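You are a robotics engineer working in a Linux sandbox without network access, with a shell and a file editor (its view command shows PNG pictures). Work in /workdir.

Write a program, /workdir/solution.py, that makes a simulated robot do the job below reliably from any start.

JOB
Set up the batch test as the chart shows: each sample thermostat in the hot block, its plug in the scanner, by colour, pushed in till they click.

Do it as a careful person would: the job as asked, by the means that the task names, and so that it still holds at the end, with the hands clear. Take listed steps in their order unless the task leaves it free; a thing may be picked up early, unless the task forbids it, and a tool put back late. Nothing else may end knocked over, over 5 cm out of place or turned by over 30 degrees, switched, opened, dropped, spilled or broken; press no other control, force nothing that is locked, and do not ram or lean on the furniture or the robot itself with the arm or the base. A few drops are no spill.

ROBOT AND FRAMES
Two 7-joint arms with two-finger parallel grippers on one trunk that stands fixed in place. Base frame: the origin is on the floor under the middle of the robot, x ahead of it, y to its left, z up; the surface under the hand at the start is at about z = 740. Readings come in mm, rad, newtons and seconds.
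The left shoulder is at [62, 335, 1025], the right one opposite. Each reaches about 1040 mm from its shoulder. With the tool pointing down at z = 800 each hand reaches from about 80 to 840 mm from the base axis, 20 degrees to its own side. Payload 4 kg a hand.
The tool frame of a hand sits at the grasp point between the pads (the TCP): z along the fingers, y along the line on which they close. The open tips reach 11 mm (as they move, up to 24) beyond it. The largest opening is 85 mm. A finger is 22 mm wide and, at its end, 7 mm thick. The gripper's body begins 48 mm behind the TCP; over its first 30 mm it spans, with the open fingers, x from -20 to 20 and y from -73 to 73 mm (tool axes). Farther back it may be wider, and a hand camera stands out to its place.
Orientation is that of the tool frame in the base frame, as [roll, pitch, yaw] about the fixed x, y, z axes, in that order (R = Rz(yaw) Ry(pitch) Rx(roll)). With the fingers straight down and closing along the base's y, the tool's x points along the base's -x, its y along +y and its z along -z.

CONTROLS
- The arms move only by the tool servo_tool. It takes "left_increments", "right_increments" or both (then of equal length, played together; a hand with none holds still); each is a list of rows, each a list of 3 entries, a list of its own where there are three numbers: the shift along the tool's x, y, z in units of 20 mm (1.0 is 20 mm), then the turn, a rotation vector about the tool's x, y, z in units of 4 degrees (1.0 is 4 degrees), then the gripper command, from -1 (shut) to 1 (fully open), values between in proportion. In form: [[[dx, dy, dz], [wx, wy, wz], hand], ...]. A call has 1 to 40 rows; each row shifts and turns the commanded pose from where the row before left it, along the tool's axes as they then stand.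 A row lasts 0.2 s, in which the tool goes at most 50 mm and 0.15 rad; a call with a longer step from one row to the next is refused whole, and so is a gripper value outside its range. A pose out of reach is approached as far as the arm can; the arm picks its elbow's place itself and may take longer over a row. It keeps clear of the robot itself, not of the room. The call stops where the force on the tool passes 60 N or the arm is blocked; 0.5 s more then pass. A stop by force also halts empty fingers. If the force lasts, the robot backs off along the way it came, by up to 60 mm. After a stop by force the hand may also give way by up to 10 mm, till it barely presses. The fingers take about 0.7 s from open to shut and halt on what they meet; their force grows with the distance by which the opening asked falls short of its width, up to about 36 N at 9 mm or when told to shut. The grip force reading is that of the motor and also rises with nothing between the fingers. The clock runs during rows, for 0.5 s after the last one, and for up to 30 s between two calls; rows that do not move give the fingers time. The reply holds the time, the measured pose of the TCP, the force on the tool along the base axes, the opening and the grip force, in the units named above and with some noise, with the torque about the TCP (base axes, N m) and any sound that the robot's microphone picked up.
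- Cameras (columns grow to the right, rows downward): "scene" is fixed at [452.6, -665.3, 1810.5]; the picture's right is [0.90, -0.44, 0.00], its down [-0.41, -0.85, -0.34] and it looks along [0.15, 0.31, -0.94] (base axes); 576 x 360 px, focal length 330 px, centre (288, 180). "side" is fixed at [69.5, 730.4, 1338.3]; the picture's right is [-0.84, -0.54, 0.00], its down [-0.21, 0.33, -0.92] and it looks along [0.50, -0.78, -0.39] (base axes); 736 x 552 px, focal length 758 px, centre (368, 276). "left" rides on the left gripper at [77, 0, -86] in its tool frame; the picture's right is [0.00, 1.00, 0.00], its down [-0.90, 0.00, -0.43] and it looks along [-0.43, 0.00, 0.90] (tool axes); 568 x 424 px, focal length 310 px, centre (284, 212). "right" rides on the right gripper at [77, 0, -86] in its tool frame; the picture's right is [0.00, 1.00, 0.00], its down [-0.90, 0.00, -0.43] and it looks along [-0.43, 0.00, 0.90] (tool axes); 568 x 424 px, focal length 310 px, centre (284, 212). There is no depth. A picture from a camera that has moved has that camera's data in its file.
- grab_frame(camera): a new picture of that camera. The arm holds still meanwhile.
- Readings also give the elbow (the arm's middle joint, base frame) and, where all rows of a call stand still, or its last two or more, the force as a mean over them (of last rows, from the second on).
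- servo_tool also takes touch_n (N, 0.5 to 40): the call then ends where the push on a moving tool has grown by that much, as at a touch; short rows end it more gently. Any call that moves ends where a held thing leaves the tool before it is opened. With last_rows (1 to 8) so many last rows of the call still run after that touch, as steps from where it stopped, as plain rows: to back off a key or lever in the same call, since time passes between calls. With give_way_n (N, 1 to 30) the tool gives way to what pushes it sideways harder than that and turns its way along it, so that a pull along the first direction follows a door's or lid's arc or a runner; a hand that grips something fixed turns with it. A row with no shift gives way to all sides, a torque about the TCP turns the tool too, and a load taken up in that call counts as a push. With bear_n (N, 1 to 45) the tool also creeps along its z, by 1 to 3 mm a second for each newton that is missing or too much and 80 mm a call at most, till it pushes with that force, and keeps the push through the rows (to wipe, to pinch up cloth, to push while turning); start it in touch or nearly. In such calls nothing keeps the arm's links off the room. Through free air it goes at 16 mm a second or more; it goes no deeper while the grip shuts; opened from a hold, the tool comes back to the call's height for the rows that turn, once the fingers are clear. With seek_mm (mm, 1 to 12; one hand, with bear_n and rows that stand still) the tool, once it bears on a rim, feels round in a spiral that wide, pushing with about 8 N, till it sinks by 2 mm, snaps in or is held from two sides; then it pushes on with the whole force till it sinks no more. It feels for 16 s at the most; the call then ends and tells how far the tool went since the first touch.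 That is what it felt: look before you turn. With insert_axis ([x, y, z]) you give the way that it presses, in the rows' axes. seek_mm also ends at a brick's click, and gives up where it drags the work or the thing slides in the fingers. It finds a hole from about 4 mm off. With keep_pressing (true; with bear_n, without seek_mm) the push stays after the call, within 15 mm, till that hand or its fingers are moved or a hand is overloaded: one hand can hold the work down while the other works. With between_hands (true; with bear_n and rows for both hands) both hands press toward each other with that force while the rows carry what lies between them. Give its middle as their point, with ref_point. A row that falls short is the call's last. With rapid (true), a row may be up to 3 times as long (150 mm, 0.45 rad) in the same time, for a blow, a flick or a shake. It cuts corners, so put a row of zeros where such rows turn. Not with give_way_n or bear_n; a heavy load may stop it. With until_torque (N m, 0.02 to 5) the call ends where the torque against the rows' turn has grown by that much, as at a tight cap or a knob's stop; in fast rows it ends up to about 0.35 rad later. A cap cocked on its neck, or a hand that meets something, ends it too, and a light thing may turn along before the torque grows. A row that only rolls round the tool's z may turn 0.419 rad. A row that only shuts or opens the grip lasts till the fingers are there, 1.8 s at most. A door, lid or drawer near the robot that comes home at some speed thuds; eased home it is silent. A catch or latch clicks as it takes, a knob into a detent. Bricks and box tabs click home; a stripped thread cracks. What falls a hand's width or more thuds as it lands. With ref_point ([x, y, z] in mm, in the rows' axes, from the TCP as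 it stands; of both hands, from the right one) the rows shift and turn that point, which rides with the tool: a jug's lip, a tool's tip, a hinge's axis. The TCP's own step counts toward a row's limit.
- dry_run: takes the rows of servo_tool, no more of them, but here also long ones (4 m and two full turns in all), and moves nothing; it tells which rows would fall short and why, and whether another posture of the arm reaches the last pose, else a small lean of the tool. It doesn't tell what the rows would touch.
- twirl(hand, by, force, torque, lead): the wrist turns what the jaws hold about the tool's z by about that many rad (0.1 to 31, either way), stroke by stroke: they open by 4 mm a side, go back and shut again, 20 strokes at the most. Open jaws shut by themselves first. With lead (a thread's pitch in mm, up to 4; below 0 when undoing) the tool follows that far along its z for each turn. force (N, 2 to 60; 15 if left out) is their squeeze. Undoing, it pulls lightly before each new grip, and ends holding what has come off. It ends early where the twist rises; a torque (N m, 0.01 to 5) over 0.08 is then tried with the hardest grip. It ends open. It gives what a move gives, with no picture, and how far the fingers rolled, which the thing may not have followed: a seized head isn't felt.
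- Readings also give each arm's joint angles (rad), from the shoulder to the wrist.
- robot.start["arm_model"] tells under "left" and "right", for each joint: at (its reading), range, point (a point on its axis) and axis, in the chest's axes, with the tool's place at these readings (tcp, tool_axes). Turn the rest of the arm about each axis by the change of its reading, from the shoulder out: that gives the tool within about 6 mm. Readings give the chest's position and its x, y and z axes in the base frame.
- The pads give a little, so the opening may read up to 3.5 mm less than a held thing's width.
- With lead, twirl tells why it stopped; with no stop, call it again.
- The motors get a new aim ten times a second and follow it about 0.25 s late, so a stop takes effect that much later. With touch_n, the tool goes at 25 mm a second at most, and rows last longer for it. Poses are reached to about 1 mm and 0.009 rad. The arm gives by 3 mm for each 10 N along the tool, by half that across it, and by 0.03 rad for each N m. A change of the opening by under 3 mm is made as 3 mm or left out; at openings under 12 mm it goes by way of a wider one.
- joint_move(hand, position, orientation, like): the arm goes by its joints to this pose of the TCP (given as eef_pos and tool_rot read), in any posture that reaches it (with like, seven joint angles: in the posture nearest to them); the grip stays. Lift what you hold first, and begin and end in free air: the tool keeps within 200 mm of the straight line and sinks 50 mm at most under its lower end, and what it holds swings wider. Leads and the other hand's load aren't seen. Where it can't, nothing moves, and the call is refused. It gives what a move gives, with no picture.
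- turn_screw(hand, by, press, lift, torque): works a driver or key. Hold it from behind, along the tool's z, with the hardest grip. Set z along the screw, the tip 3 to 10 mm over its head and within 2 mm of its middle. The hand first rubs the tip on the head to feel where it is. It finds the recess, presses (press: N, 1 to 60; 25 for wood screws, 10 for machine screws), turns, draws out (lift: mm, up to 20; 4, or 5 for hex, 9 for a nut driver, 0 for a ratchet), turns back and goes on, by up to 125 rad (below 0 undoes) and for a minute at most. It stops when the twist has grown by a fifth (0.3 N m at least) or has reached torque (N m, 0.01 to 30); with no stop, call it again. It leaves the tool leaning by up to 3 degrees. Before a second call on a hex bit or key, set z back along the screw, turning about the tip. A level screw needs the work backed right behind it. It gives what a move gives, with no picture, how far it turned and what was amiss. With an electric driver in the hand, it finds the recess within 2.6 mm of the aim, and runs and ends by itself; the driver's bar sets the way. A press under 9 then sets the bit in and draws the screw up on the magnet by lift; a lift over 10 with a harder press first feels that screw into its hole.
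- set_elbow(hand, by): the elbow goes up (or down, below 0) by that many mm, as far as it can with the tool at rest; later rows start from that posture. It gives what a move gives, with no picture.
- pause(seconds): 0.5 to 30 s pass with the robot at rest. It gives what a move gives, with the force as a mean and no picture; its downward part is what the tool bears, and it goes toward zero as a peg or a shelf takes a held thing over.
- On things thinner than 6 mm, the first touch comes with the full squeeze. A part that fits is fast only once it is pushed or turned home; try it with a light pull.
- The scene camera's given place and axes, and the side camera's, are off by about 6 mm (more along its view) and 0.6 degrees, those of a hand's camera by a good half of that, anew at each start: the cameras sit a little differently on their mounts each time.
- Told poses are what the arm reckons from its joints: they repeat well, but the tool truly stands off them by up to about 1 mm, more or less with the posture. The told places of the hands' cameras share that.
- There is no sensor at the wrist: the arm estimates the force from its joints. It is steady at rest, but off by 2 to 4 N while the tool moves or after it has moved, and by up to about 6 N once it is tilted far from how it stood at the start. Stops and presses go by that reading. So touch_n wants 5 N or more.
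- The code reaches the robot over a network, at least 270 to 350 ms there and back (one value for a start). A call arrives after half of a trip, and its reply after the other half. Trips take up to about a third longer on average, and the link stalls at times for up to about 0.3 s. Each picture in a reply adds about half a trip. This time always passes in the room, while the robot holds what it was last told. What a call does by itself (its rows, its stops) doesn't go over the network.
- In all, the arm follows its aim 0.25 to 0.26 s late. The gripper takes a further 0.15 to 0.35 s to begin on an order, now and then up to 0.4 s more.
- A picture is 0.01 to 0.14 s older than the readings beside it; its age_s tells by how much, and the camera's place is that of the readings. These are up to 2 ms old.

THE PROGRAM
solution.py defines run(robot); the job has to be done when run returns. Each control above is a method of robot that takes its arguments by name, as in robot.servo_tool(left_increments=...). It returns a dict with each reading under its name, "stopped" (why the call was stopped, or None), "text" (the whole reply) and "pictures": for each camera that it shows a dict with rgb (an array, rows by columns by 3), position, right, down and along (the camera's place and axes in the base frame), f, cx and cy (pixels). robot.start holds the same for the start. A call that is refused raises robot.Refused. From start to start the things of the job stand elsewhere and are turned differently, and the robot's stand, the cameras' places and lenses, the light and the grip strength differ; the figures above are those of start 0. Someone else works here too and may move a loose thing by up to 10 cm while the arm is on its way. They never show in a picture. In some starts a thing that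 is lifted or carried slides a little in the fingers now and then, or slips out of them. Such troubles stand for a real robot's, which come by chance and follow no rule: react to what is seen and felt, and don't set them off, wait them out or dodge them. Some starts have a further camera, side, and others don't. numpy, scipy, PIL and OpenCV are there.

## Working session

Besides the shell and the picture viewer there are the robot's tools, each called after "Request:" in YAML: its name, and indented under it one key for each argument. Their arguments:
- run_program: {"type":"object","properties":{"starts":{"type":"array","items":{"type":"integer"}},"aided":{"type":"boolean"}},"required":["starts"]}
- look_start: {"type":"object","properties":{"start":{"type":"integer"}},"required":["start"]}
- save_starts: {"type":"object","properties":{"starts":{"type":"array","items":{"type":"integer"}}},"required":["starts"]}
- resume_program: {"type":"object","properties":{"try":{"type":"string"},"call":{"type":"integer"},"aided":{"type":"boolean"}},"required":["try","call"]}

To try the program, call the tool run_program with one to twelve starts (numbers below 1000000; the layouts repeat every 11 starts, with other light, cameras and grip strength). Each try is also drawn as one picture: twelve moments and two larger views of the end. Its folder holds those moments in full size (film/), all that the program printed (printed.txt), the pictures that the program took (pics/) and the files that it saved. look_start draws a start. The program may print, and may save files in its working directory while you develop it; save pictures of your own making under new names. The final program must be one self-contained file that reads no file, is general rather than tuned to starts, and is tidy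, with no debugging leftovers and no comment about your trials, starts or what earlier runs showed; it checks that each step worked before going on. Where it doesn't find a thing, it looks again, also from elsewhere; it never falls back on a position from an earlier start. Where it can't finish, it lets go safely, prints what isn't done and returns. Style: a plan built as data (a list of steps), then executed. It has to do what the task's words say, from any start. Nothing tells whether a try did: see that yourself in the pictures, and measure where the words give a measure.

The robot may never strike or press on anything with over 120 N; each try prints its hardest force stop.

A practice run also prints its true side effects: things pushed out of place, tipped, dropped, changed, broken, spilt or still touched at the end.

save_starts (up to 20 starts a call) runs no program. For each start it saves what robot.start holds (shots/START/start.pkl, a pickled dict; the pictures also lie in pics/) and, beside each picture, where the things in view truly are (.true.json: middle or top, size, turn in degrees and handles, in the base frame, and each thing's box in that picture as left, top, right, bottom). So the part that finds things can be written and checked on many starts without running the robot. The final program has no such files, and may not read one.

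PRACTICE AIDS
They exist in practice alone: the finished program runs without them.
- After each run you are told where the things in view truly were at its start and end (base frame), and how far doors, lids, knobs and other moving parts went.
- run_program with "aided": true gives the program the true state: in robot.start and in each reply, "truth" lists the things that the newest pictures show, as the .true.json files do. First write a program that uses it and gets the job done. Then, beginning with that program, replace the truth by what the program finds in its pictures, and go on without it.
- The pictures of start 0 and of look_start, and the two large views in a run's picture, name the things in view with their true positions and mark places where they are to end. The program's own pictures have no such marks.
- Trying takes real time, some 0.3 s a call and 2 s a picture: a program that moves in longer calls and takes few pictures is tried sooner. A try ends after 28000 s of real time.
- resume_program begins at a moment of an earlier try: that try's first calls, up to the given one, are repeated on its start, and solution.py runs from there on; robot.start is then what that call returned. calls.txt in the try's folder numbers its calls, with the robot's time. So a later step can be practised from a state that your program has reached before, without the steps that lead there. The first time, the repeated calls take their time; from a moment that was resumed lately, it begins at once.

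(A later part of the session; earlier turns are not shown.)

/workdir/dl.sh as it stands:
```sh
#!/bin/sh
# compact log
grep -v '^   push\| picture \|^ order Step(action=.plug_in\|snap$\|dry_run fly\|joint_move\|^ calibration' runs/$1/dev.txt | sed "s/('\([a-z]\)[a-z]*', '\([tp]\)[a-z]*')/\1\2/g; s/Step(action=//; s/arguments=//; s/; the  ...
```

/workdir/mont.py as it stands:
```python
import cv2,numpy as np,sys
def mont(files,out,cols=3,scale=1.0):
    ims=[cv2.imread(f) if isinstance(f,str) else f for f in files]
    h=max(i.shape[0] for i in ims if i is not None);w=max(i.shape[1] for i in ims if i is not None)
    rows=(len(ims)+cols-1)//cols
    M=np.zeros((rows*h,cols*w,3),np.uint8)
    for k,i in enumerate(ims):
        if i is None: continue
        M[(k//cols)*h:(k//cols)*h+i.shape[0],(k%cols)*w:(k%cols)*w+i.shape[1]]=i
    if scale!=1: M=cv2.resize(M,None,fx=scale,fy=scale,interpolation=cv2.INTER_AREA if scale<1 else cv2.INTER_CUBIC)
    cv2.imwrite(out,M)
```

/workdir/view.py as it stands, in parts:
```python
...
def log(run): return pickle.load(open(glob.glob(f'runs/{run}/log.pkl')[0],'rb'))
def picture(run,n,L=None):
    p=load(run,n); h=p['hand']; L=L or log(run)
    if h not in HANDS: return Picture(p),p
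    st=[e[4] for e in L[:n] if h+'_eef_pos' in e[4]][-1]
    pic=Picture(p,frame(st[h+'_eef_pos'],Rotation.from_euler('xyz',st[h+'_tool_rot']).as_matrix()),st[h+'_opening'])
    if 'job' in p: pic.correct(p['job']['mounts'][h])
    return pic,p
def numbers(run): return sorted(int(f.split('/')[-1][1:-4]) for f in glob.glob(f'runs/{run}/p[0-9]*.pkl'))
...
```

View /workdir/v/a.png

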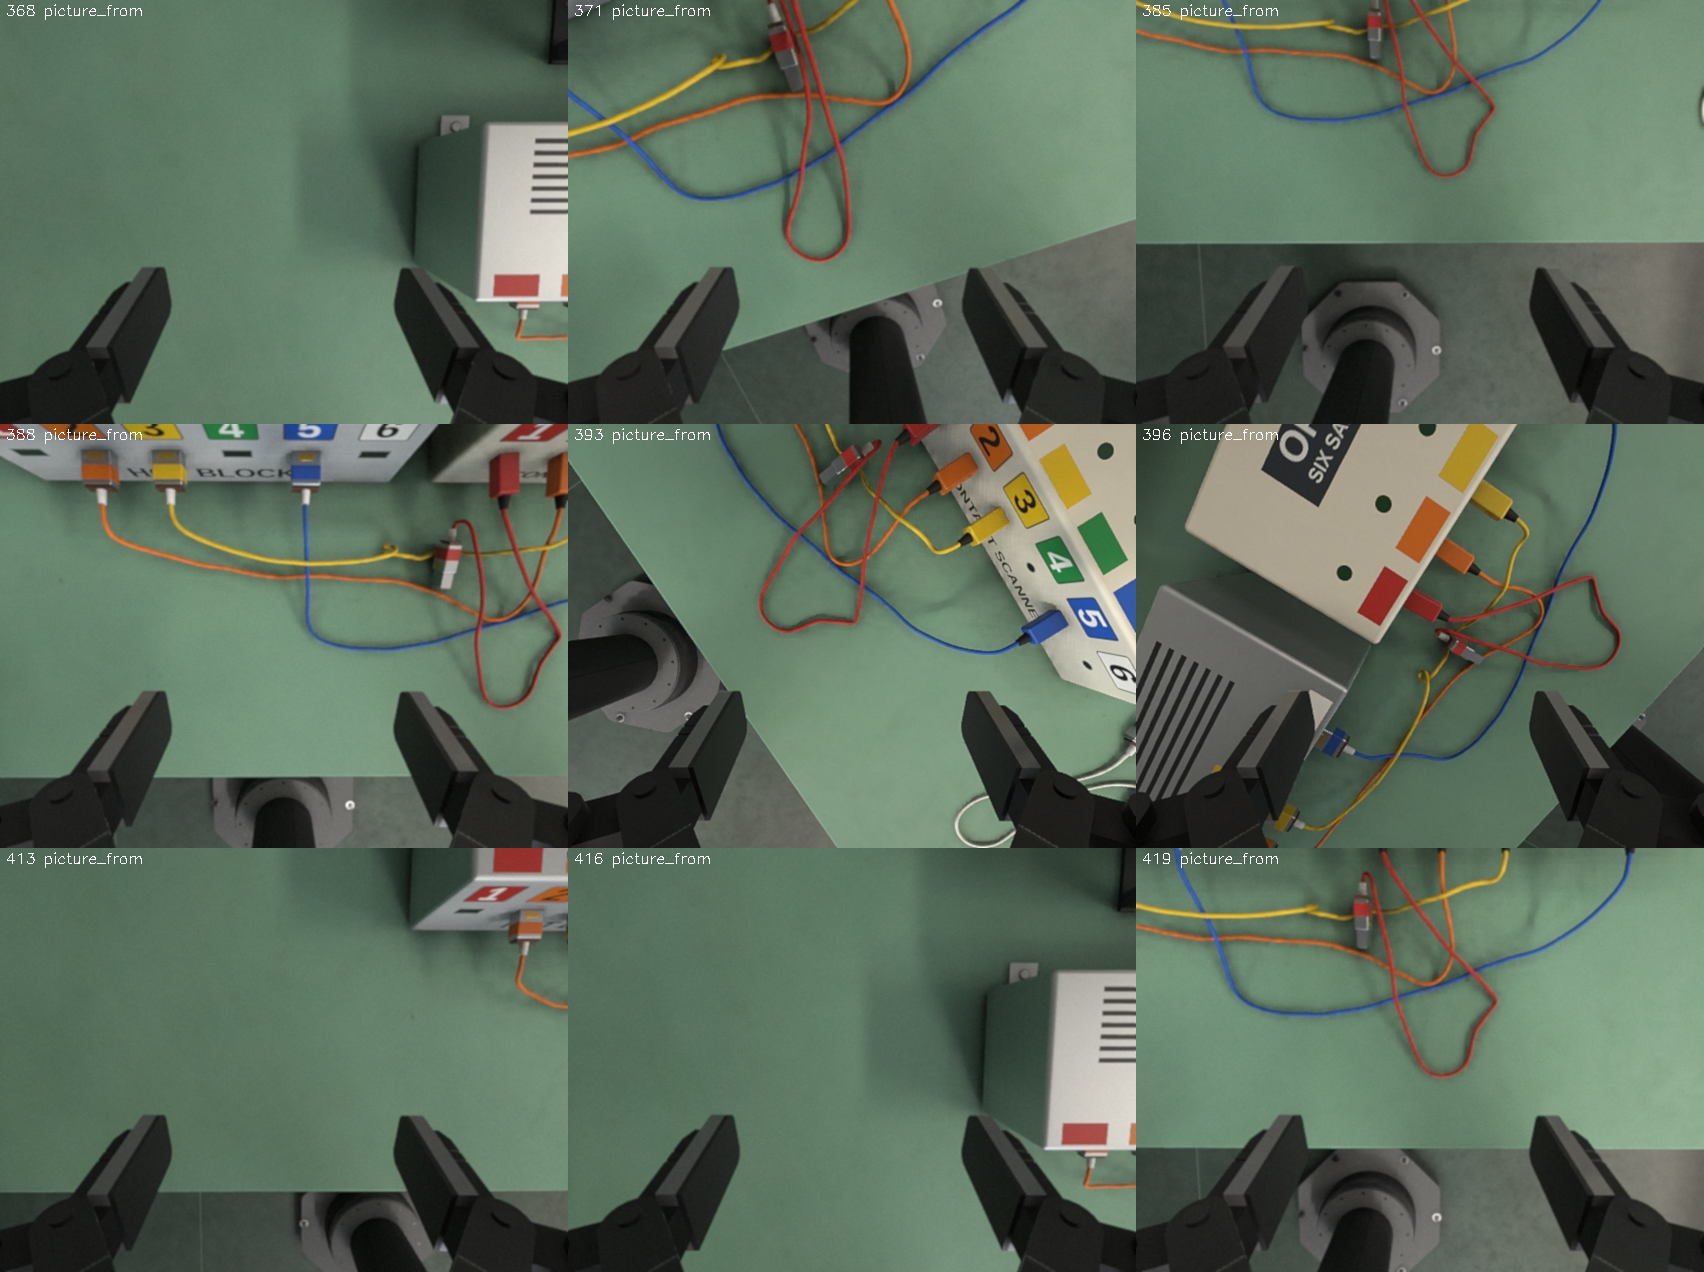

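```bash
cd /workdir && cat src/p2_ends.py
```

```text
# ----------------------------------------------------------------------------- finding the ends of the leads

End = namedtuple("End", "name pose score")


def block_surface(xs, half_width, half_height, step, faces="tlr"):
    """Points with outward normals on faces of a block: top, left, right, back, front."""
    def spread(low, high):
        count = max(1, round((high - low) / step))
        return low + (np.arange(count) + 0.5) * (high - low) / count

    x, y, z = spread(*xs), spread(-half_width, half_width), spread(-half_height, half_height)
    layout = {"t": (corners(x, y, [half_height]), (0, 0, 1)), "l": (corners(x, [half_width], z), (0, 1, 0)),
              "r": (corners(x, [-half_width], z), (0, -1, 0)), "b": (corners([xs[0]], y, z), (-1, 0, 0)),
              "f": (corners([xs[1]], y, z), (1, 0, 0))}
    return np.vstack([np.hstack([layout[f][0], np.tile(layout[f][1], (len(layout[f][0]), 1))]) for f in faces])


def rod_surface(xs, radius, step):
    """Points with outward normals round a rod on the x axis."""
    x = np.arange(xs[0] + step / 2, xs[1], step)
    return np.array([(at, radius * np.sin(a), radius * np.cos(a), 0, np.sin(a), np.cos(a))
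                     for at in x for a in np.radians((-90, -45, 0, 45, 90))])


def surround(xs, half_width, half_height, step):
    """Points just outside the two long sides of a block; those count that face the camera."""
    x, y = np.arange(xs[0] + step / 2, xs[1], step), half_width + 2.5
    return np.array([(at, side * y, -facing * half_height, 0, facing * side, 0.15)
                     for at in x for side in (1, -1) for facing in (1, -1)])


def end_model(kind, step):
    """An end's look as a list of (surface, weight, points with normals); "paint" is its colour."""
    if kind == "plug":
        body = block_surface((-24, 0), 6.5, 5.5, step, "tlrbf")
        body = body[(body[:, 3] == 0) | (np.hypot(body[:, 1], body[:, 2]) > 4)]
        return [("paint", 0.48, body), ("black", 0.17, rod_surface((-31, -24.5), 2.4, step)),
                ("cord", 0.1, rod_surface((-42, -32), 0.8, step)), ("metal", 0.05, rod_surface((2, 9), 1.6, step)),
                ("clear", 0.2, surround((-24, 0), 6.5, 5.5, step))]
    case = block_surface((-8.3, 0), 8.8, 4.8, step)
    on_plate = (case[:, 5] > 0) & (np.abs(case[:, 1]) < 5.5) & (np.abs(case[:, 0] + 3.2) < 2.5)
    case = np.vstack([case[~on_plate], block_surface((0, 12), 8, 3.5, step, "tlrf")])
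    return [("paint", 0.34, block_surface((-16.8, -8.3), 9, 5, step)), ("metal", 0.2, case),
            ("brass", 0.08, block_surface((-4.8, -1.6), 4.5, 5, step, "t")),
            ("brown", 0.05, block_surface((-22, -20.3), 7.5, 4, step, "tb")),
            ("white", 0.08, rod_surface((-30, -23), 2.0, step)), ("cord", 0.1, rod_surface((-41, -31), 0.8, step)),
            ("clear", 0.15, surround((-20, 10), 9, 5, step))]


COARSE_MODELS = {kind: end_model(kind, 3.5) for kind in KINDS}
FINE_MODELS = {kind: end_model(kind, 1.2) for kind in KINDS}


def box_corners(panel, kind, grow=0.0):
    box = BOXES[kind]
    return apply(panel, corners((-grow, box.depth + grow), (-box.half_width - grow, box.half_width + grow),
                                (0, BOX_HEIGHT + grow)))


def end_corners(pose, kind):
    """The corners of a block round an end, from its nose to its boot."""
    shape = SHAPES[kind]
    return apply(pose, corners((-BOOT - 1, shape.nose), (-shape.width / 2, shape.width / 2),
                               (-shape.height / 2, shape.height / 2)))


CELL = 1.5
GRID = np.dstack(np.meshgrid(np.arange(BENCH_FRONT - 70, 240, CELL), np.arange(BENCH_RIGHT - 60, 500, CELL), [0.0]))
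PLAN_VIEW = GRID[..., 0] + 1j * GRID[..., 1]
BARE, UNSEEN = -1, -2      # a cell of the plan view holds one of these or the index of a cord's colour


class Scene:
    """What one picture shows; what the fingers and the given solids cover counts as unknown."""

    def __init__(self, picture, hot_block, solids=()):
        self.picture, self.hot_block = picture, hot_block
        self.maps = surface_maps(picture)
        self.hidden = picture.finger_mask() | picture.silhouette(solids, 1)
        self.cache = {}

    def shows(self, points, reach):
        """Whether all these points are in plain view, and no farther from the camera than reach."""
        pixels = self.picture.project(points)
        return (self.picture.inside(pixels, 5).all() and sample(self.hidden.astype(np.float32), pixels).max() == 0
                and np.linalg.norm(points - self.picture.pose[:3, 3], axis=1).max() < reach)

    def evidence(self, surface, colour):
        """A map from -1 (not that surface) over 0 (unknown) to 1 (that surface)."""
        key = (surface, colour if surface in ("paint", "cord", "clear") else None)
        if key not in self.cache:
            paint = self.maps[colour]
            if surface == "cord":
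                values = cv2.dilate(paint, np.ones((3, 3), np.uint8))
            elif surface == "clear":
                values = 1 - np.maximum(paint, self.maps["white"])
            else:
                values = paint if surface == "paint" else self.maps[surface]
            self.cache[key] = np.where(self.hidden, 0, 2 * values - 1).astype(np.float32)
        return self.cache[key]

    def likeness(self, model, colour, poses):
        """How well an end at each of these poses explains the picture, 1 at best."""
        total = np.zeros(len(poses))
        turns, places = poses[:, :3, :3], poses[:, None, :3, 3]
        sight = self.picture.pose[:3, 3] - poses[:, :3, 3]
        sight = np.einsum("gi,gij->gj", sight / np.linalg.norm(sight, axis=1, keepdims=True), turns)
        for surface, weight, points in model:
            facing = np.maximum(sight @ points[:, 3:].T, 0) + 1e-6
            pixels = self.picture.project(points[:, :3] @ turns.transpose(0, 2, 1) + places)
            total += weight * (sample(self.evidence(surface, colour), pixels) * facing).sum(1) / facing.sum(1)
        return total

    def slide_fit(self, name, pose, low, high):
        """How far along its own axis an end lies from a pose, between two limits, and how well it fits there."""
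        shifts = np.arange(low, high, 0.25)
        model = [part for part in FINE_MODELS[name[1]] if part[0] not in ("cord", "clear")]
        scores = self.likeness(model, name[0], np.array([pose @ frame((x, 0, 0)) for x in shifts]))
        return shifts[scores.argmax()], scores.max()

    def fit_end(self, name, spot):
        """The best pose of an end on the bench whose painted part lies about at a spot."""
        colour, kind = name
        z = self.hot_block[2, 3] + SHAPES[kind].height / 2
        reach = (-8, -4, 0, 4, 8) if colour == "white" else (-3, 0, 3)
        tries = np.array([level_frame(*spot, z, yaw) for yaw in np.radians(np.arange(0, 360, 10))])
        tries = (tries[:, None] @ np.array([frame((12 + x, y, 0)) for x in reach for y in (-2, 0, 2)])).reshape(-1, 4, 4)
        scores = self.likeness(COARSE_MODELS[kind], colour, tries)
        if scores.max() < 0.25:
            return End(name, tries[0], 0.0)
        middle = tries[scores.argmax()] @ frame((-12, 0, 0))

        def pose(x):
            return middle @ level_frame(x[0], x[1], 0, x[2] / 15) @ frame((12, 0, 0))

        fit = minimize(lambda x: -self.likeness(FINE_MODELS[kind], colour, pose(x)[None])[0], np.zeros(3),
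                       method="Nelder-Mead", options={"initial_simplex": np.vstack([np.zeros(3), 1.5 * np.eye(3)]),
                                                      "xatol": 0.1, "fatol": 0.002})
        return End(name, pose(fit.x), -fit.fun)

    def lies_over(self, colour, end):
        """Whether something of this colour shows on top of an end."""
        surfaces = ("paint",) if colour == "white" else ("paint", "metal")
        points = np.vstack([points for surface, _, points in FINE_MODELS[end.name[1]] if surface in surfaces])
        top = points[(points[:, 5] == 1) & (np.abs(points[:, 1]) < SHAPES[end.name[1]].width / 2 - 1.5), :3]
        return np.sum(sample(self.maps[colour], self.picture.project(apply(end.pose, top))) > 0.5) > 5

    def from_above(self, values, height):
        """A map of the picture laid out on the plan view; 0 where it is hidden or far off."""
        if height not in self.cache:
            points = apply(self.hot_block, GRID + (0, 0, height))
            near = np.linalg.norm(points - self.picture.pose[:3, 3], axis=2) < 1.4 * self.picture.focal
            self.cache[height] = np.where(near[..., None], self.picture.project(points), -9)
        return sample((values * ~self.hidden).astype(np.float32), self.cache[height])

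    def beside(self, ends):
        """Mask of the pixels that these ends leave free."""
        return ~self.picture.silhouette([end_corners(end.pose, end.name[1]) for end in ends], 2)

    def cords(self, ends):
        """Which cells of the plan view the picture shows, and what each of them holds."""
        paints = np.array([self.from_above(self.maps[colour], 2.0) for colour in COLOURS])
        cells = np.where(paints.max(0) > 0.4, paints.argmax(0), BARE)
        cells[self.from_above(self.beside(ends), 2.0) < 0.9] = UNSEEN
        return self.from_above(np.ones(self.hidden.shape), 2.0) > 0.9, cells

    def painted_spots(self, values):
        """Places on the bench where a colour's map covers more than a cord's width."""
        paint = cv2.GaussianBlur(self.from_above(values, 9.0), (0, 0), 3.5 / CELL)
        peaks = (paint > 0.45) & (paint >= cv2.dilate(paint, np.ones((9, 9), np.uint8)))
        labels, count = ndimage.label(peaks)
        spots = [tuple(np.round(spot).astype(int)) for spot in ndimage.center_of_mass(peaks, labels, range(1, count + 1))]
        wide = cv2.blur(paint, (45, 45))
        spots = sorted((spot for spot in spots if wide[spot] < 0.45), key=lambda spot: wide[spot] - paint[spot])
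        return [apply(self.hot_block, GRID[spot])[:2] for spot in spots[:14]]

    def find_ends(self, names):
        """Those of the named ends that lie on the bench in this picture, by name."""
        ends = {}
        for _ in range(2):         # the second round parts ends of one colour that touch each other
            free = self.beside(ends.values())
            spots = {colour: self.painted_spots(self.maps[colour] * free) for colour in {name[0] for name in names}}
            for end in sorted((self.fit_end(name, spot) for name in names for spot in spots[name[0]]), key=lambda end: -end.score):
                gaps = [np.linalg.norm(apply(other.pose, (-8, 0, 0)) - apply(end.pose, (-8, 0, 0))) for other in ends.values()]
                if end.score > 0.42 and end.name not in ends and min(gaps, default=99) > 12:
                    ends[end.name] = end
            names = [name for name in names if name not in ends and partner(name) in ends]
        return ends


# ----------------------------------------------------------------------------- the cords

def cell_at(points):
    """Flat indices of the cells that points of the plan view lie in."""
    offsets = (np.asarray(points) - PLAN_VIEW[0, 0]) / CELL
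    return np.ravel_multi_index(np.rint([offsets.imag, offsets.real]).astype(int), PLAN_VIEW.shape, mode="clip")


def neighbouring_cells():
    index = np.arange(PLAN_VIEW.size, dtype=np.int32).reshape(PLAN_VIEW.shape)
    pairs = ((index[:-1], index[1:]), (index[:, :-1], index[:, 1:]),
             (index[:-1, :-1], index[1:, 1:]), (index[:-1, 1:], index[1:, :-1]))
    a, b = (np.concatenate([pair[k].ravel() for pair in pairs]) for k in (0, 1))
    return a, b, np.abs(PLAN_VIEW.flat[a] - PLAN_VIEW.flat[b])


NEIGHBOURS = neighbouring_cells()


def distances(points, others):
    """How far each of some points of the plan view is from the nearest of some others."""
    return np.abs(np.subtract.outer(np.ravel(points), np.ravel(others))).min(1, initial=999)


def nearest(points, others):
    return distances(points, others).min(initial=999)


def length_of(points):
    return np.abs(np.diff(points)).sum()


def evenly(points, count):
    """So many points, equally spaced along a line of points."""
    along = np.concatenate([[0], np.cumsum(np.abs(np.diff(points)))])
    return np.interp(np.linspace(0, along[-1], count), along, points)


def bending(points):
    links = np.diff(evenly(points, LINKS))
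    return np.sum(np.angle(links[1:] * links[:-1].conj()) ** 2)


def cheapest_ways(cost, origin):
    """What it costs to get to each cell from a point, and a function that gives the way to a point."""
    a, b, length = NEIGHBOURS
    graph = sparse.csr_matrix(((cost[a] + cost[b]) * length / 2, (a, b)), shape=(cost.size, cost.size))
    totals, previous = dijkstra(graph, directed=False, indices=cell_at(origin), return_predecessors=True)

    def way_to(point):
        way = [cell_at(point)]
        while previous[way[-1]] >= 0:
            way.append(previous[way[-1]])
        return PLAN_VIEW.flat[way[::-1]]

    return totals, way_to


def follow_cord(cells, colour, start, goal):
    """The points along a cord from a start to a goal; with no goal, to where the cord is lost to sight."""
    own = cells.ravel() == COLOURS.index(colour)
    cost = np.select([own, cells.ravel() == BARE], [0.15, 30.0], 4.0)
    totals, way_to = cheapest_ways(cost, start)
    joined = np.append(PLAN_VIEW.ravel()[own & (totals < 700)], start)
    if goal is None:
        return way_to(joined[totals[cell_at(joined)].argmax()])
    direct = way_to(goal)
    aside = distances(joined, direct)
    if length_of(direct) > 0.72 * LINK * LINKS or aside.max() < 15:
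        return direct
    # That was a short cut where the cord crosses or touches itself: go out to the far bend and back by the other strand.
    out = way_to(joined[aside.argmax()])
    cost[cell_at(joined[(distances(joined, out[:-5]) < 4) & (aside > 5)])] = 3.0
    way = evenly(np.append(out, cheapest_ways(cost, out[-1])[1](goal)), 240)
    crossings = np.argwhere(np.triu(np.abs(np.subtract.outer(way, way)) < 2.5, 30))
    return min([way] + [np.concatenate([way[:i], way[i:j][::-1], way[j:]]) for i, j in crossings], key=bending)


def off_boxes(point):
    """The nearest point of the plan view that is not under the boxes."""
    left, right = BOXES["thermostat"].half_width, -BOX_SPACING - BOXES["plug"].half_width
    if point.real < 0 or not right < point.imag < left:
        return point
    return point + min(-point.real, 1j * (left - point.imag), 1j * (right - point.imag), key=abs)


def inland(point):
    """How far a point of the plan view is from the bench's edges; below 0 beyond them."""
    return np.minimum(np.real(point) - BENCH_FRONT, np.imag(point) - BENCH_RIGHT)


def drag(chain, way, anchored):
    """The shapes that a chain takes on the bench while its first point is led along a way.

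    Its last point is heavy: it follows only once the chain is taut, and never if it is anchored."""
    def led(points, first):
        shape = [complex(first)]
        for follower in points[1:]:
            pull = shape[-1] - follower
            shape.append(off_boxes(shape[-1] - pull * link / abs(pull)) if abs(pull) > link else follower)
        return shape

    link, shapes = max(LINK, np.median(np.abs(np.diff(chain)))), [[complex(point) for point in chain]]
    for point in way:
        shape, tail = shapes[-1], shapes[-1][-1]
        for _ in range(4):
            shape = led(led(shape[::-1], tail)[::-1], point)
        shapes.append(shape[:-1] + [tail] if anchored or abs(shape[-1] - tail) < 7 else shape)
    return np.array(shapes)
```

```bash
cd /workdir && cat src/p1_vision.py | sed -n 1,95p; cat replay.py mkstate.py
```

```text
# ----------------------------------------------------------------------------- pictures

class Picture:
    """A camera picture with its place; pictures of a hand camera also keep the hand's state."""

    def __init__(self, data, tool=None, opening=None):
        self.rgb = np.asarray(data["rgb"])[..., :3].astype(np.float32)
        u, _, vt = np.linalg.svd(np.column_stack([data["right"], data["down"], data["along"]]))
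        self.told = frame(data["position"], u @ vt)
        self.pose = self.told
        self.focal, self.centre = float(data["f"]), np.array([data["cx"], data["cy"]]) - 0.5
        self.tool, self.opening = tool, opening
        self.size = np.array(self.rgb.shape[1::-1])

    def correct(self, mount_error):
        """Allow for the camera's mounting error (shift in mm, then turn in mrad)."""
        self.pose = self.told @ frame(mount_error[:3], Rotation.from_rotvec(mount_error[3:] / 1000).as_matrix())
        return self

    def project(self, points):
        local = (np.asarray(points, float) - self.pose[:3, 3]) @ self.pose[:3, :3]
        return self.centre + self.focal * local[..., :2] / np.maximum(local[..., 2:], 5.0)

    def on_level(self, pixels, z):
        """Where the rays through these pixels meet the height z."""
        flat = (np.asarray(pixels, float) - self.centre) / self.focal
        rays = flat @ self.pose[:3, :2].T + self.pose[:3, 2]
        return self.pose[:3, 3] + rays * (z - self.pose[2, 3]) / np.minimum(rays[..., 2:], -0.05)

    def inside(self, pixels, margin=0):
        return np.all((pixels >= margin) & (pixels <= self.size - 1 - margin), axis=-1)

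    def silhouette(self, parts, grow=0):
        """Mask of the pixels that convex parts, given in the base frame, cover."""
        mask = np.zeros(self.rgb.shape[:2], np.uint8)
        for part in parts:
            a, b = np.triu_indices(len(part), 1)
            points = np.vstack([part[a] + (part[b] - part[a]) * s for s in np.linspace(0, 1, 9)])
            points = points[(points - self.pose[:3, 3]) @ self.pose[:3, 2] > 10]
            if len(points) > 2:
                cv2.fillConvexPoly(mask, cv2.convexHull(self.project(points).round().astype(np.int32)), 1)
        return cv2.dilate(mask, np.ones((2 * grow + 1, 2 * grow + 1), np.uint8)) > 0

    def finger_mask(self, grow=3):
        if self.tool is None:
            return np.zeros(self.rgb.shape[:2], bool)
        return self.silhouette([apply(self.tool, part) for part in finger_parts(self.opening)], grow)


def sample(image, pixels):
    """Bilinear values of an image at an array of (column, row) places; 0 outside of it."""
    flat = pixels.reshape(-1, pixels.shape[-2], 2).astype(np.float32)
    return cv2.remap(image, flat, None, cv2.INTER_LINEAR).reshape(pixels.shape[:-1] + image.shape[2:])


def ramp(values, low, high):
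    return np.clip((values - low) / (high - low), 0, 1)


def surface_maps(picture):
    """How much each pixel looks like each paint or material, from 0 to 1."""
    rgb = cv2.GaussianBlur(picture.rgb, (0, 0), 0.7) + 3.0
    red, green, blue = rgb[::3, ::3].reshape(-1, 3).T
    greenish = (green > 1.08 * red) & (green > 1.03 * blue) & (green < 1.7 * red) & (green > 45)
    pixels = rgb[::3, ::3].reshape(-1, 3)[greenish]
    if len(pixels) < 200:
        pixels = np.array([[110.0, 137.0, 113.0]])
    bench = np.median(pixels[pixels[:, 1] >= np.percentile(pixels[:, 1], 55)], axis=0)
    ratio = rgb / bench
    tint = ratio / ratio.sum(2, keepdims=True) - 1 / 3
    brightness = ratio.mean(2)

    plain = ((np.linalg.norm(tint, axis=2) < 0.022) & (brightness > 0.55) & (brightness < 1.3)).astype(np.float32)
    small = cv2.GaussianBlur(np.dstack([plain, plain * brightness])[::4, ::4].astype(np.float32), (0, 0), 7)
    light = brightness / cv2.resize((small[..., 1] + 0.01) / (small[..., 0] + 0.01), tuple(picture.size))

    maps = {}
    for colour in COLOURS[:5]:
        paint = np.array(TINTS[colour])
        share = tint @ paint / (paint @ paint)
        stray = np.linalg.norm(tint - share[..., None] * paint, axis=2)
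        maps[colour] = ramp(share, 0.25, 0.65) * ramp(stray - 0.035 * np.clip(share, 0, 1.5), 0.045, 0.015)
        maps[colour] *= ramp(light, 0.18, 0.3)
    grey = np.array(TINTS["grey"])
    colourless = ramp(np.linalg.norm(tint - grey, axis=2), 0.1, 0.06)
    greyness = ramp(tint @ grey / (grey @ grey), 0.25, 0.65) * colourless
    maps["metal"] = np.maximum(greyness * ramp(light, 0.3, 0.45), colourless * ramp(light, 1.2, 1.4))
    maps["white"] = colourless * ramp(light + 0.35 * greyness, 1.15, 1.5)
    maps["black"] = ramp(light, 0.62, 0.38) * ramp(np.linalg.norm(tint - grey, axis=2), 0.2, 0.12)
    maps["brown"] = ramp(light, 0.95, 0.7) * ramp(tint[..., 0], 0.03, 0.07)
    maps["brass"] = ramp(tint[..., 0] - tint[..., 2], 0.08, 0.2) * ramp(tint[..., 1], -0.08, -0.04)
    maps["dark"] = ramp(light, 0.85, 0.55)
    maps["bench"] = ramp(np.linalg.norm(tint, axis=2), 0.04, 0.02)
    return {name: values.astype(np.float32) for name, values in maps.items()}

"""rebuild the bench of a run at a picture"""
from view import *
def replay(run,upto,last=14):
    L=log(run); ns=[n for n in numbers(run) if n<=upto]; b=None
    for n in ns:
        pic,p=picture(run,n,L)
        if 'job' not in p or 'calibrate' in p['names'] or 'carry' in p['names']: continue
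        if b is None: b=bench_of(p)
        b.panels=p['job']['panels']; b.plugged=set(p['job']['plugged']); b.ends={k:End(*v) for k,v in p['job']['ends'].items()}
        b.note(pic)
    return b
"""mkstate.py RUN N : x_state.py rebuilds the job as it stood at picture N (for resume_program)"""
from replay import *
import base64,zlib
run,n=sys.argv[1],int(sys.argv[2]); b=replay(run,n); p=load(run,n)
def plain(a): return np.asarray(a).tolist()
state=dict(panels={k:plain(v) for k,v in b.panels.items()},mounts={k:plain(v) for k,v in p['job']['mounts'].items()},plugged=sorted(b.plugged),
           ends={k:(plain(v.pose),float(v.score)) for k,v in b.ends.items()},beneath=b.beneath,cells=base64.b64encode(zlib.compress(b.cells.astype(np.int8).tobytes())).decode(),hand=p['hand'])
open('x_state.py','w').write('''
import base64 as _b64, zlib as _zlib
_STATE = %r


def _restore(self):
    s = _STATE
    b = self.bench = Planner(np.array(s["panels"]["thermostat"]))
    b.panels = {k: np.array(v) for k, v in s["panels"].items()}
    b.plugged = set(s["plugged"]); b.beneath = s["beneath"]
    b.ends = {k: End(k, np.array(v[0]), v[1]) for k, v in s["ends"].items()}
    b.cells = np.frombuffer(_zlib.decompress(_b64.b64decode(s["cells"])), np.int8).reshape(b.cells.shape).astype(int)
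    self.mounts = {k: np.array(v) for k, v in s["mounts"].items()}
    self.calibrated = {k for k, v in self.mounts.items() if v.any()}
    self.pushed_home, self.done = set(b.plugged), set(b.plugged)
    self.working = s["hand"]; self.parked = set(HANDS) - {s["hand"]}


Job.restore = _restore
_plain_arm_init = Arm.__init__


def _arm_init(self, robot, hand):
    self.pose = parking_place(hand); self.force = np.zeros(3); self.opening = 85
    _plain_arm_init(self, robot, hand)


Arm.__init__ = _arm_init
''' % state)
print(sorted(b.plugged),{k:np.round(b.point(e.pose)) for k,e in b.ends.items()})
```

```bash
cd /workdir && python - <<'E'
from view import *
out=[]
for run in ('021_start36','021_start37','021_start35'):
    ns=numbers(run)[-2:]; L=log(run)
    for n in ns:
        pic,p=picture(run,n,L); im=pic.rgb[...,::-1].astype(np.uint8).copy()
        im=cv2.resize(im[60:330,0:568],None,fx=1.5,fy=1.5,interpolation=cv2.INTER_CUBIC); cv2.putText(im,run+' %d'%n,(5,15),0,.5,(255,255,255)); out.append(im)
mont(out,'v/a.png',2)
E
./dl.sh 021_start36 170 | grep -v "^ marks\|^ depths\|^ order\|^ pins"
```

```text
 bt plan right take_home (-122+60j) heading 84 tilt 20 opening 32 cost 0.0 route 0.00 [-70.-63.j -50.-63.j] z 62
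 in hand 0.25 0.48 18.0 [-1.2 1. -0.5]
 bp plan right take_home (-168-401j) heading -97 tilt 15 opening 27 cost 1.0 route 0.00 [-71.-337.j -51.-337.j] z 62
 in hand -0.25 0.45 13.2 [-1.2 2.1 0.4]
 op plan right shift (-64-402j) heading -0 tilt 12 opening 50 cost 0.5 route 0.48 [-102.-400.j] z 26
 relaid None 10.8 [ 0.9 0.2 -0.3]
 op plan right take_home (-73-422j) heading -53 tilt 20 opening 27 cost 0.0 route 0.00 [ -85.-404.j -120.-352.j -121.-223.j] z 62
 in hand 0.25 0.44 11.2 [ 0.6 2.1 -0.8]
 ot plan right take_home (-71+22j) heading 93 tilt 15 opening 32 cost 1.0 route 0.00 [-70.+63.j -50.+63.j] z 62
 in hand 0.25 0.44 18.0 [-0.3 0.9 -0.1]
 wp plan right take_home (56-475j) heading 3 tilt 20 opening 27 cost 0.0 route 0.00 [ 25.-480.j -70.-495.j -71.-375.j] z 130
 in hand 0.5 0.07 12.8 [0.6 1.1 0.8]
 wt plan right shift (54-431j) heading 95 tilt 35 opening 50 cost 4.2 route 0.73 [52.-495.j] z 26
 relaid None 34.0 [ 0.8 0.9 -0.6]
 wt plan right take_home (52-494j) heading -28 tilt 20 opening 32 cost 0.0 route 0.05 [ 21.-499.j -75.-514.j -75.-105.j] z 130
 in hand -0.5 0.15 18.0 [0. 0.4 0.7]
 gp plan right take_home (106-608j) heading 14 tilt 20 opening 27 cost 0.0 route 0.08 [ 61.-613.j -75.-628.j -76.-299.j] z 130
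 in hand 0.5 0.39 12.8 [-1.5 0.9 0.4]
 gt plan right take_home (93-566j) heading 17 tilt 20 opening 32 cost 1.5 route 0.05 [ 51.-571.j -75.-586.j -75. -21.j] z 130
 gt plan right take_home (74-562j) heading -54 tilt 20 opening 32 cost 0.0 route 0.00 [ 26.-567.j -120.-582.j -120. -21.j] z 130
 in hand -0.75 0.44 18.0 [-1.7 0.3 1. ]
 rt plan right draw (55+206j) heading -1 tilt 25 opening 24 cost 1.0 route 4.83 [-140.+257.j] z 18
 pinched anew 0.8
 relaid None 0.8 [-0.4 -0.1 -1. ]
 rp plan right draw (-13+160j) heading 7 tilt 25 opening 24 cost 1.1 route 2.60 [-175.+60.j] z 18
 pinched anew 1.2
 relaid None 1.2 [ 0.2 0.3 -0.3]
 .360 servo_tool right free/perform/draw/relay/move 693.6 [587.0, -205.0, 766.9] 1.2 [-0.4, 0.8, 0.4] stopped in row 5 (right hand): the force on the tool changed by as m
 rt plan right take_home (-45+227j) heading -2 tilt 20 opening 32 cost 1.5 route 0.64 [-51.+216.j -70.+184.j -70.+105.j] z 62
 in hand -0.5 0.51 18.0 [-1.6 0.4 0.8]
 .422 servo_tool right plug_in/push_from_behind/press/move 782.0 [704.7, -264.0, 802.1] 3.5 [-3.0, 0.8, 2.1] stopped in row 6 (right hand): the held thing left the tool N
 rp plan right take_home (-38+119j) heading 3 tilt 20 opening 27 cost 8.8 route 0.00 [ -59.+119.j -120.+119.j -121.-185.j] z 62
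 .440 servo_tool right plug_in/perform/take_home/carry/move 818.0 [452.6, -376.1, 825.0] 12.8 [5.0, 1.8, 1.2] stopped in row 22 (right hand): the force on the tool change
plug_in red plug: carrying it: stopped in row 22 (right hand): the force on the tool changed by as much as was asked; the commanded pose now lies on the row's line, as fa
 rp plan right take_home (-118-108j) heading -3 tilt 20 opening 27 cost 0.0 route 0.00 [-71.-185.j -51.-185.j] z 62
 in hand 0.75 0.24 12.8 [ 7.8 8.5 -0.5]
 yp plan right take_home (24+190j) heading -12 tilt 20 opening 27 cost 0.0 route 0.90 [ -12.+195.j -120.+210.j -121.-261.j] z 130
 in hand -0.25 0.48 12.8 [-0.2 0.7 1.8]
 yt plan right take_home (-88+97j) heading 74 tilt 20 opening 32 cost 0.0 route 0.00 [-70.+21.j -50.+21.j] z 62
 yt plan right shift (-65+53j) heading -19 tilt 12 opening 50 cost 0.5 route 0.45 [-99.+69.j] z 26
 relaid None 34.5 [ 1.3 -2. 1.3]
 yt plan right take_home (-97+68j) heading 102 tilt 20 opening 32 cost 0.0 route 0.00 [-70.+21.j -50.+21.j] z 62
 in hand 0.0 0.46 18.0 [-0.5 0.7 1.3]
INSPECT blue thermostat None
All twelve ends are plugged in.
```

View /workdir/v/a.png

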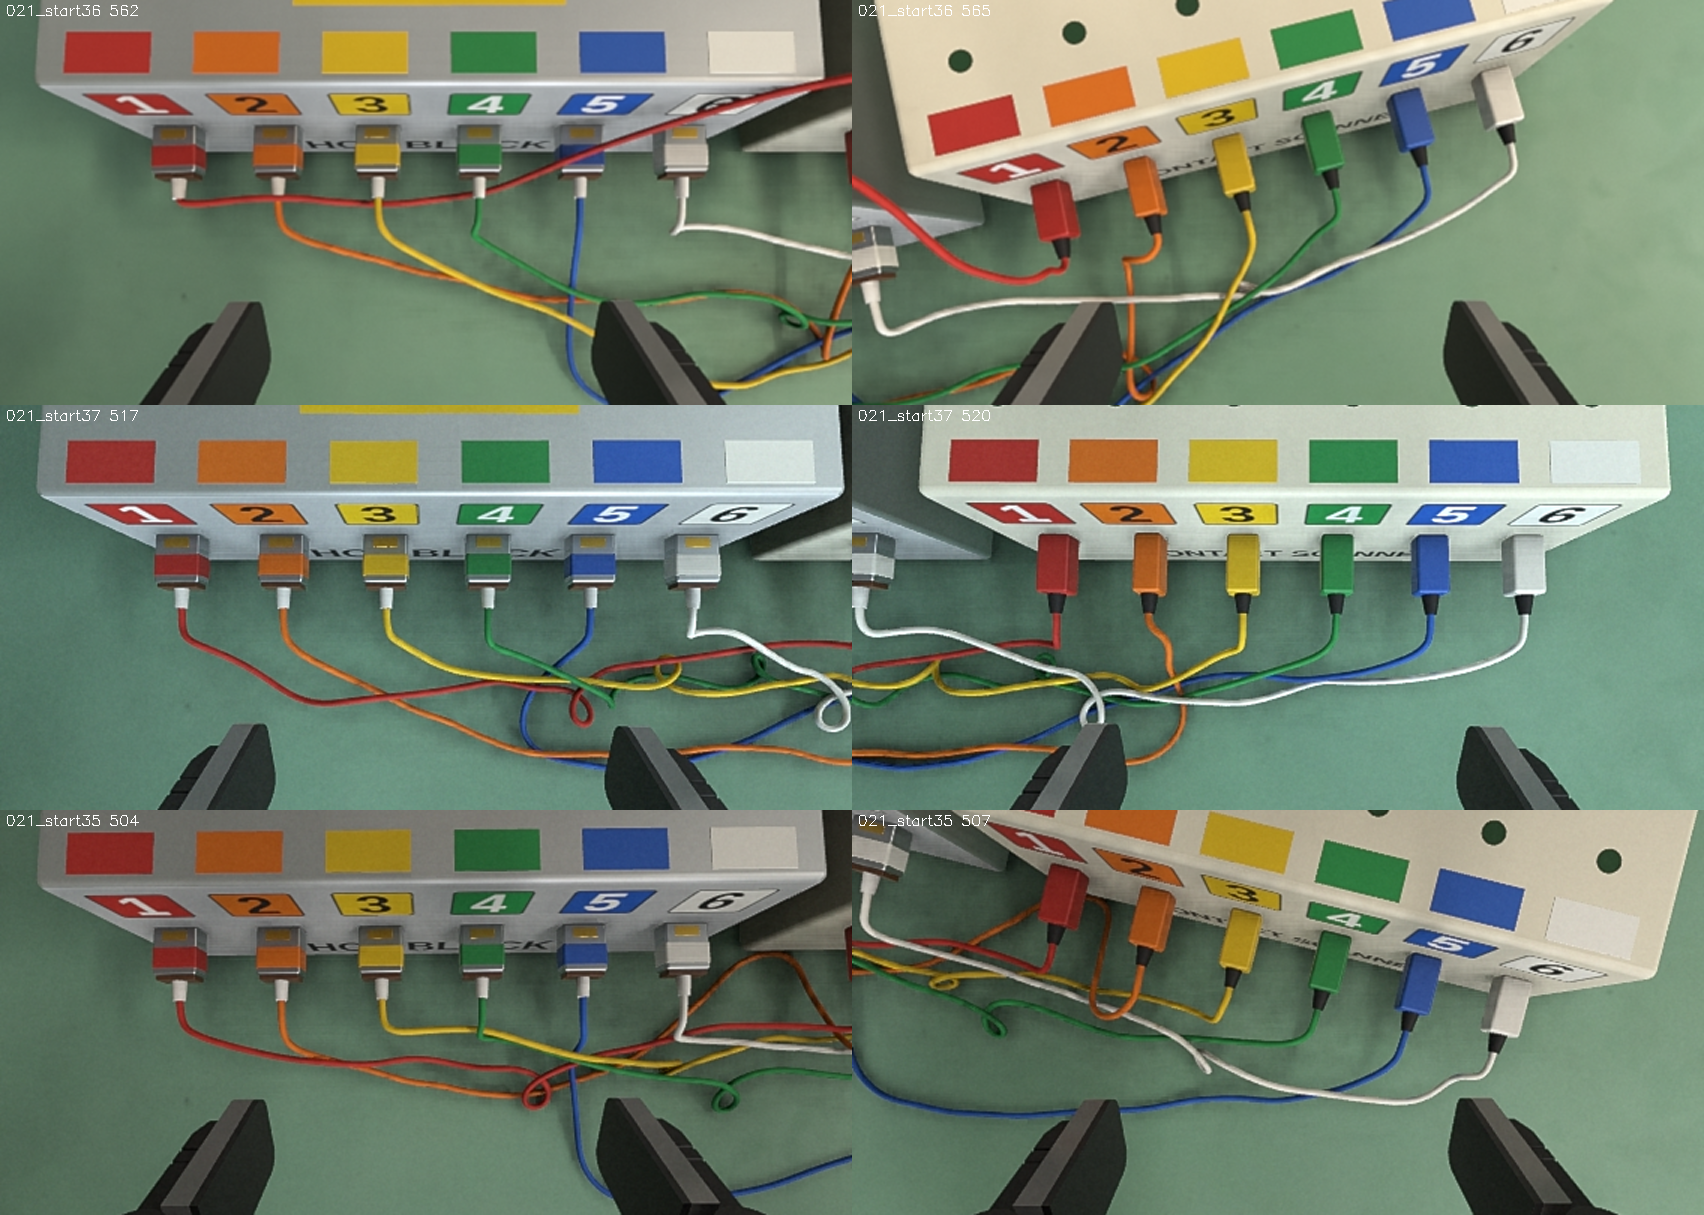

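```bash
cd /workdir && grep -v "^ order\|^ pins\|^ marks\| picture " runs/021_start35/dev.txt | awk '/orange., .thermostat.\) plan/,/yellow|green|white|red/' | cut -c1-190 | head -75; grep calibration runs/021_start35/dev.txt
```

```text
  ('orange', 'thermostat') plan right take_home (-37+40j) heading 60 tilt 35 opening 47 cost 8.5 route 0.00 [-49.+43.j -70.+49.j -70.+63.j] z 62
  in hand 1.75 0.32 18.5 [-0.2  0.3 -0.5]
   push [-11.7   0.3  -0.3] [-8.7 -5.1 -0.2] 18.5 False
   push [-11.6   0.1  -0.4] [-13.3  -5.1   0.6] 18.5 False
   push [-11.5   0.5  -0.4] [-16.7  -5.3   1.3] 18.5 False
   push [-11.3   0.3  -0.4] [-22.7  -5.8   2.5] 18.5 False
   .83 servo_tool right plug_in/perform/take_home/insert/seek 148.2 [609.4, -373.4, 809.2] 18.1 [-2.1, 0.2, -2.7] stopped in row 3 (right hand): it sank and bears again, or is held from two 
 calibration right {'thermostat': 30, 'plug': 13} 0.17 [-2.7  5.7  0.9  1.3  0.6  7.3] [array([ 586.65, -437.97,  740.  ,  -45.25]), array([ 389.04, -636.24,  740.  ,  -45.24])]
```

```bash
cd /workdir && grep -v "^ order\|^ pins\|^ marks\| picture " runs/021_start35/dev.txt | sed -n 12,100p | cut -c1-170 | grep -v "snap$"; python view.py 021_start35 66 75 88 146 155 186 --crop
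```

```text
   push [-0.1 -0.1  0.1] [-23.3  -3.9   2.4] 12.8 True
 depths plug {'orange': (0.0, 0.52)}
  ('orange', 'thermostat') plan right take_home (-37+40j) heading 60 tilt 35 opening 47 cost 8.5 route 0.00 [-49.+43.j -70.+49.j -70.+63.j] z 62
  in hand 1.75 0.32 18.5 [-0.2  0.3 -0.5]
   push [-11.7   0.3  -0.3] [-8.7 -5.1 -0.2] 18.5 False
   push [-11.6   0.1  -0.4] [-13.3  -5.1   0.6] 18.5 False
   push [-11.5   0.5  -0.4] [-16.7  -5.3   1.3] 18.5 False
   push [-11.3   0.3  -0.4] [-22.7  -5.8   2.5] 18.5 False
   .83 servo_tool right plug_in/perform/take_home/insert/seek 148.2 [609.4, -373.4, 809.2] 18.1 [-2.1, 0.2, -2.7] stopped in row 3 (right hand): it sank and bears again, 
 depths thermostat {'orange': (-4.0, 0.46)}
 depths thermostat {'orange': (-3.75, 0.47)}
   push [-5.7 -0.  -0.2] [-0.3 -1.3 -0.7] 3.6 False
   push [-3.7  0.1 -0.1] [-3.2 -1.9 -1. ] 3.6 False
   push [-3.4  0.5 -0.4] [-7.7 -2.1 -0.4] 0.4 False
   push [-3.3  0.2 -0.4] [-11.2  -2.9  -0.8] 0.4 False
   push [-2.   1.7 -1. ] [-12.5  -1.4  -0.6] 0.4 False
   push [ 0.7  1.3 -1.3] [-13.1  -1.4  -0.9] 0.4 True
   push [ 0.9  1.3 -1.3] [-18.2  -4.    0.5] 0.4 True
   .104 servo_tool right plug_in/push_from_behind/press/move 176.2 [604.1, -363.9, 801.8] 4.0 [-2.2, 1.0, -1.7] stopped in row 3 (right hand): the held thing left the too
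 depths thermostat {'orange': (-0.5, 0.5)}
  ('blue', 'thermostat') plan right take_home (-203+113j) heading 98 tilt 20 opening 32 cost 0.0 route 0.00 [-182.+97.j -120.+51.j -120.-63.j] z 62
  in hand 1.75 0.45 18.1 [-1.9 -1.1 -2. ]
   push [-10.7   0.2   0.5] [-5.9 -1.4 -0.8] 18.1 False
   push [-10.6   0.3   0.6] [-9.8 -1.8  0.2] 18.1 False
   push [-10.4   0.5   0.6] [-15.9  -3.7   1.1] 18.1 False
   push [-10.2   0.4   0.8] [-21.7  -3.    1.9] 18.1 False
   .132 servo_tool right plug_in/perform/take_home/insert/seek 237.2 [528.7, -473.4, 813.3] 18.1 [-2.9, -1.2, -0.7] stopped in row 3 (right hand): it sank and bears again
 depths thermostat {'blue': (-4.25, -0.32)}
 depths thermostat {'blue': (2.75, -0.32)}
plug_in blue thermostat: it did not stay in its socket
  ('blue', 'thermostat') plan right take_home (-22-56j) heading -2 tilt 20 opening 32 cost 0.0 route 0.00 [-34.-56.j -70.-56.j -70.-63.j] z 62
  in hand -0.5 0.52 18.1 [-1.9 -0.7  0.1]
   push [-9.2 -0.   0.5] [-3.4 -2.8 -1.9] 18.1 False
   push [-8.  -0.1  0.8] [-6.3 -3.1 -1.6] 18.1 False
   push [-6.1 -0.2  0.3] [-9.3 -2.4 -2.2] 18.1 False
   push [-6.  -0.1  0.5] [-15.5  -4.9   0.8] 18.1 False
   push [-5.7 -0.1  0.5] [-20.3  -3.5   1. ] 18.1 False
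   push [-5.5 -0.2  0.5] [-24.5  -4.4   1.8] 18.1 False
   push [-3.1 -0.2 -0.2] [-25.6  -4.3   1.7] 18.1 False
   push [-2.9 -0.1 -0.2] [-27.8  -3.5   3. ] 18.1 False
   push [-2.6 -0.1 -0.2] [-28.7  -2.4   4.5] 18.1 False
   push [-2.2 -0.1 -0.4] [-28.7  -0.5   3.5] 18.1 False
   push [-1.9 -0.1 -0.4] [-28.9  -1.2   5.8] 18.1 False
   push [-1.6 -0.1 -0.4] [-29.1   0.4   5.3] 18.1 False
   push [-1.5 -0.2 -0.2] [-29.8   1.3   6.8] 18.1 False
   push [-1.1 -0.2 -0.2] [-29.    1.6   6.4] 18.1 False
   .172 servo_tool right plug_in/perform/take_home/insert/press/move 289.8 [526.1, -466.7, 808.5] 18.1 [-3.4, 1.9, 0.6] stopped in row 2 (right hand): the arm was blocked
   push [-0.9 -0.2 -0.3] [-3.7 -1.1  0.6] 18.1 False
   push [-0.8 -0.3 -0.2] [-8.  -1.5  1.9] 18.1 False
   push [-0.8 -0.2 -0.2] [-14.4  -3.3   3. ] 18.1 False
   push [-0.2 -0.2 -0.3] [-19.8  -3.5   2.5] 18.1 False
   push [-0.1 -0.2 -0.2] [-25.3  -3.9   3.5] 18.1 False
   push [ 0.2 -0.2 -0.2] [-27.6  -3.7   4.8] 18.1 False
   push [ 0.4 -0.2 -0. ] [-28.1  -2.7   3.9] 18.1 False
   push [ 0.6 -0.2 -0. ] [-27.7  -2.    4.8] 18.1 False
 depths thermostat {'blue': (-4.5, 0.64)}
 depths thermostat {'blue': (-4.75, 0.63)}
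   push [-6.9 -0.1  0.3] [-1.5 -1.7 -1.1] 4.8 False
   push [-4.4 -0.4  0.3] [-2.  -1.4 -1.5] 4.8 False
   push [-3.5  0.2  0. ] [-8.1 -2.4 -1. ] 0.4 False
   push [-3.2  0.3 -0.4] [-11.2  -2.5  -0.2] 0.4 False
   push [-2.9  0.4 -0.9] [-16.1  -2.9  -0.7] 0.4 False
   push [-2.3  0.3 -2.2] [-20.6  -3.   -1.1] 0.4 False
   push [-2.   0.4 -2.2] [-24.9  -3.4  -0.1] 0.4 False
   push [-1.8  0.4 -2.2] [-27.3  -3.8   0.2] 0.4 False
   push [-1.5  0.3 -2.3] [-29.1  -1.3   1.3] 0.4 False
   push [-1.3  0.1 -2.1] [-28.8  -2.    2.8] 0.4 False
   push [ 2.4 -0.1 -1.8] [-28.1  -2.2   2. ] 0.8 True
   push [ 2.6 -0.1 -1.8] [-28.5  -1.3   2.9] 0.8 True
 depths thermostat {'blue': (-0.75, 0.6)}
  ('blue', 'plug') plan right take_home (-132-338j) heading -80 tilt 15 opening 27 cost 1.0 route 0.00 [-68.-337.j -48.-337.j] z 62
   .216 dry_run fly right hand would fall short: row 1, 2 (row 1: joint 4 at its end (1 is at the shoulder); short by 1.0 mm and 0.07 rad; another posture of the arm reac
   .218 joint_move right plug_in/line_up/confirm/picture_from/travel/fly/swing_to 364.2 [264.4, -566.0, 889.6] 85.3 [0.124, 0.326, 0.908, 2.231, 0.009, 0.667, -1.438] Non
  in hand 0.0 0.45 13.2 [-1.  -0.1 -1.4]
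   push [-8.3 -0.1 -0.2] [-3.4 -1.7  0.6] 13.2 False
   push [-6.9 -0.1  0.1] [-7.6 -1.6  3.7] 12.8 False
   push [-5.4 -0.2  0. ] [-9.7 -0.7  2.6] 12.8 False
   push [-4.7 -0.2  0.1] [-13.1  -0.1   3.2] 12.8 False
   push [-1.1 -0.2  0.2] [-12.5  -0.8   2.4] 12.8 True
   push [-0.  -0.2  0. ] [-15.2   0.    3.2] 12.8 True
 depths plug {'blue': (-0.5, 0.57)}
  ('red', 'thermostat') plan right take_home (-51+195j) heading -1 tilt 20 opening 32 cost 0.0 route 0.00 [-56.+187.j -70.+163.j -70.+105.j] z 62
  in hand -0.25 0.55 18.1 [-4.2 -1.9 -0.7]
   push [-10.    0.4   0. ] [-4.3 -1.4 -1.2] 18.1 False
   push [-8.6  0.1  0. ] [-7.7 -1.8 -0.1] 18.1 False
   push [-6.3  0.3 -0.1] [-8.5 -1.7  0. ] 18.1 False
```

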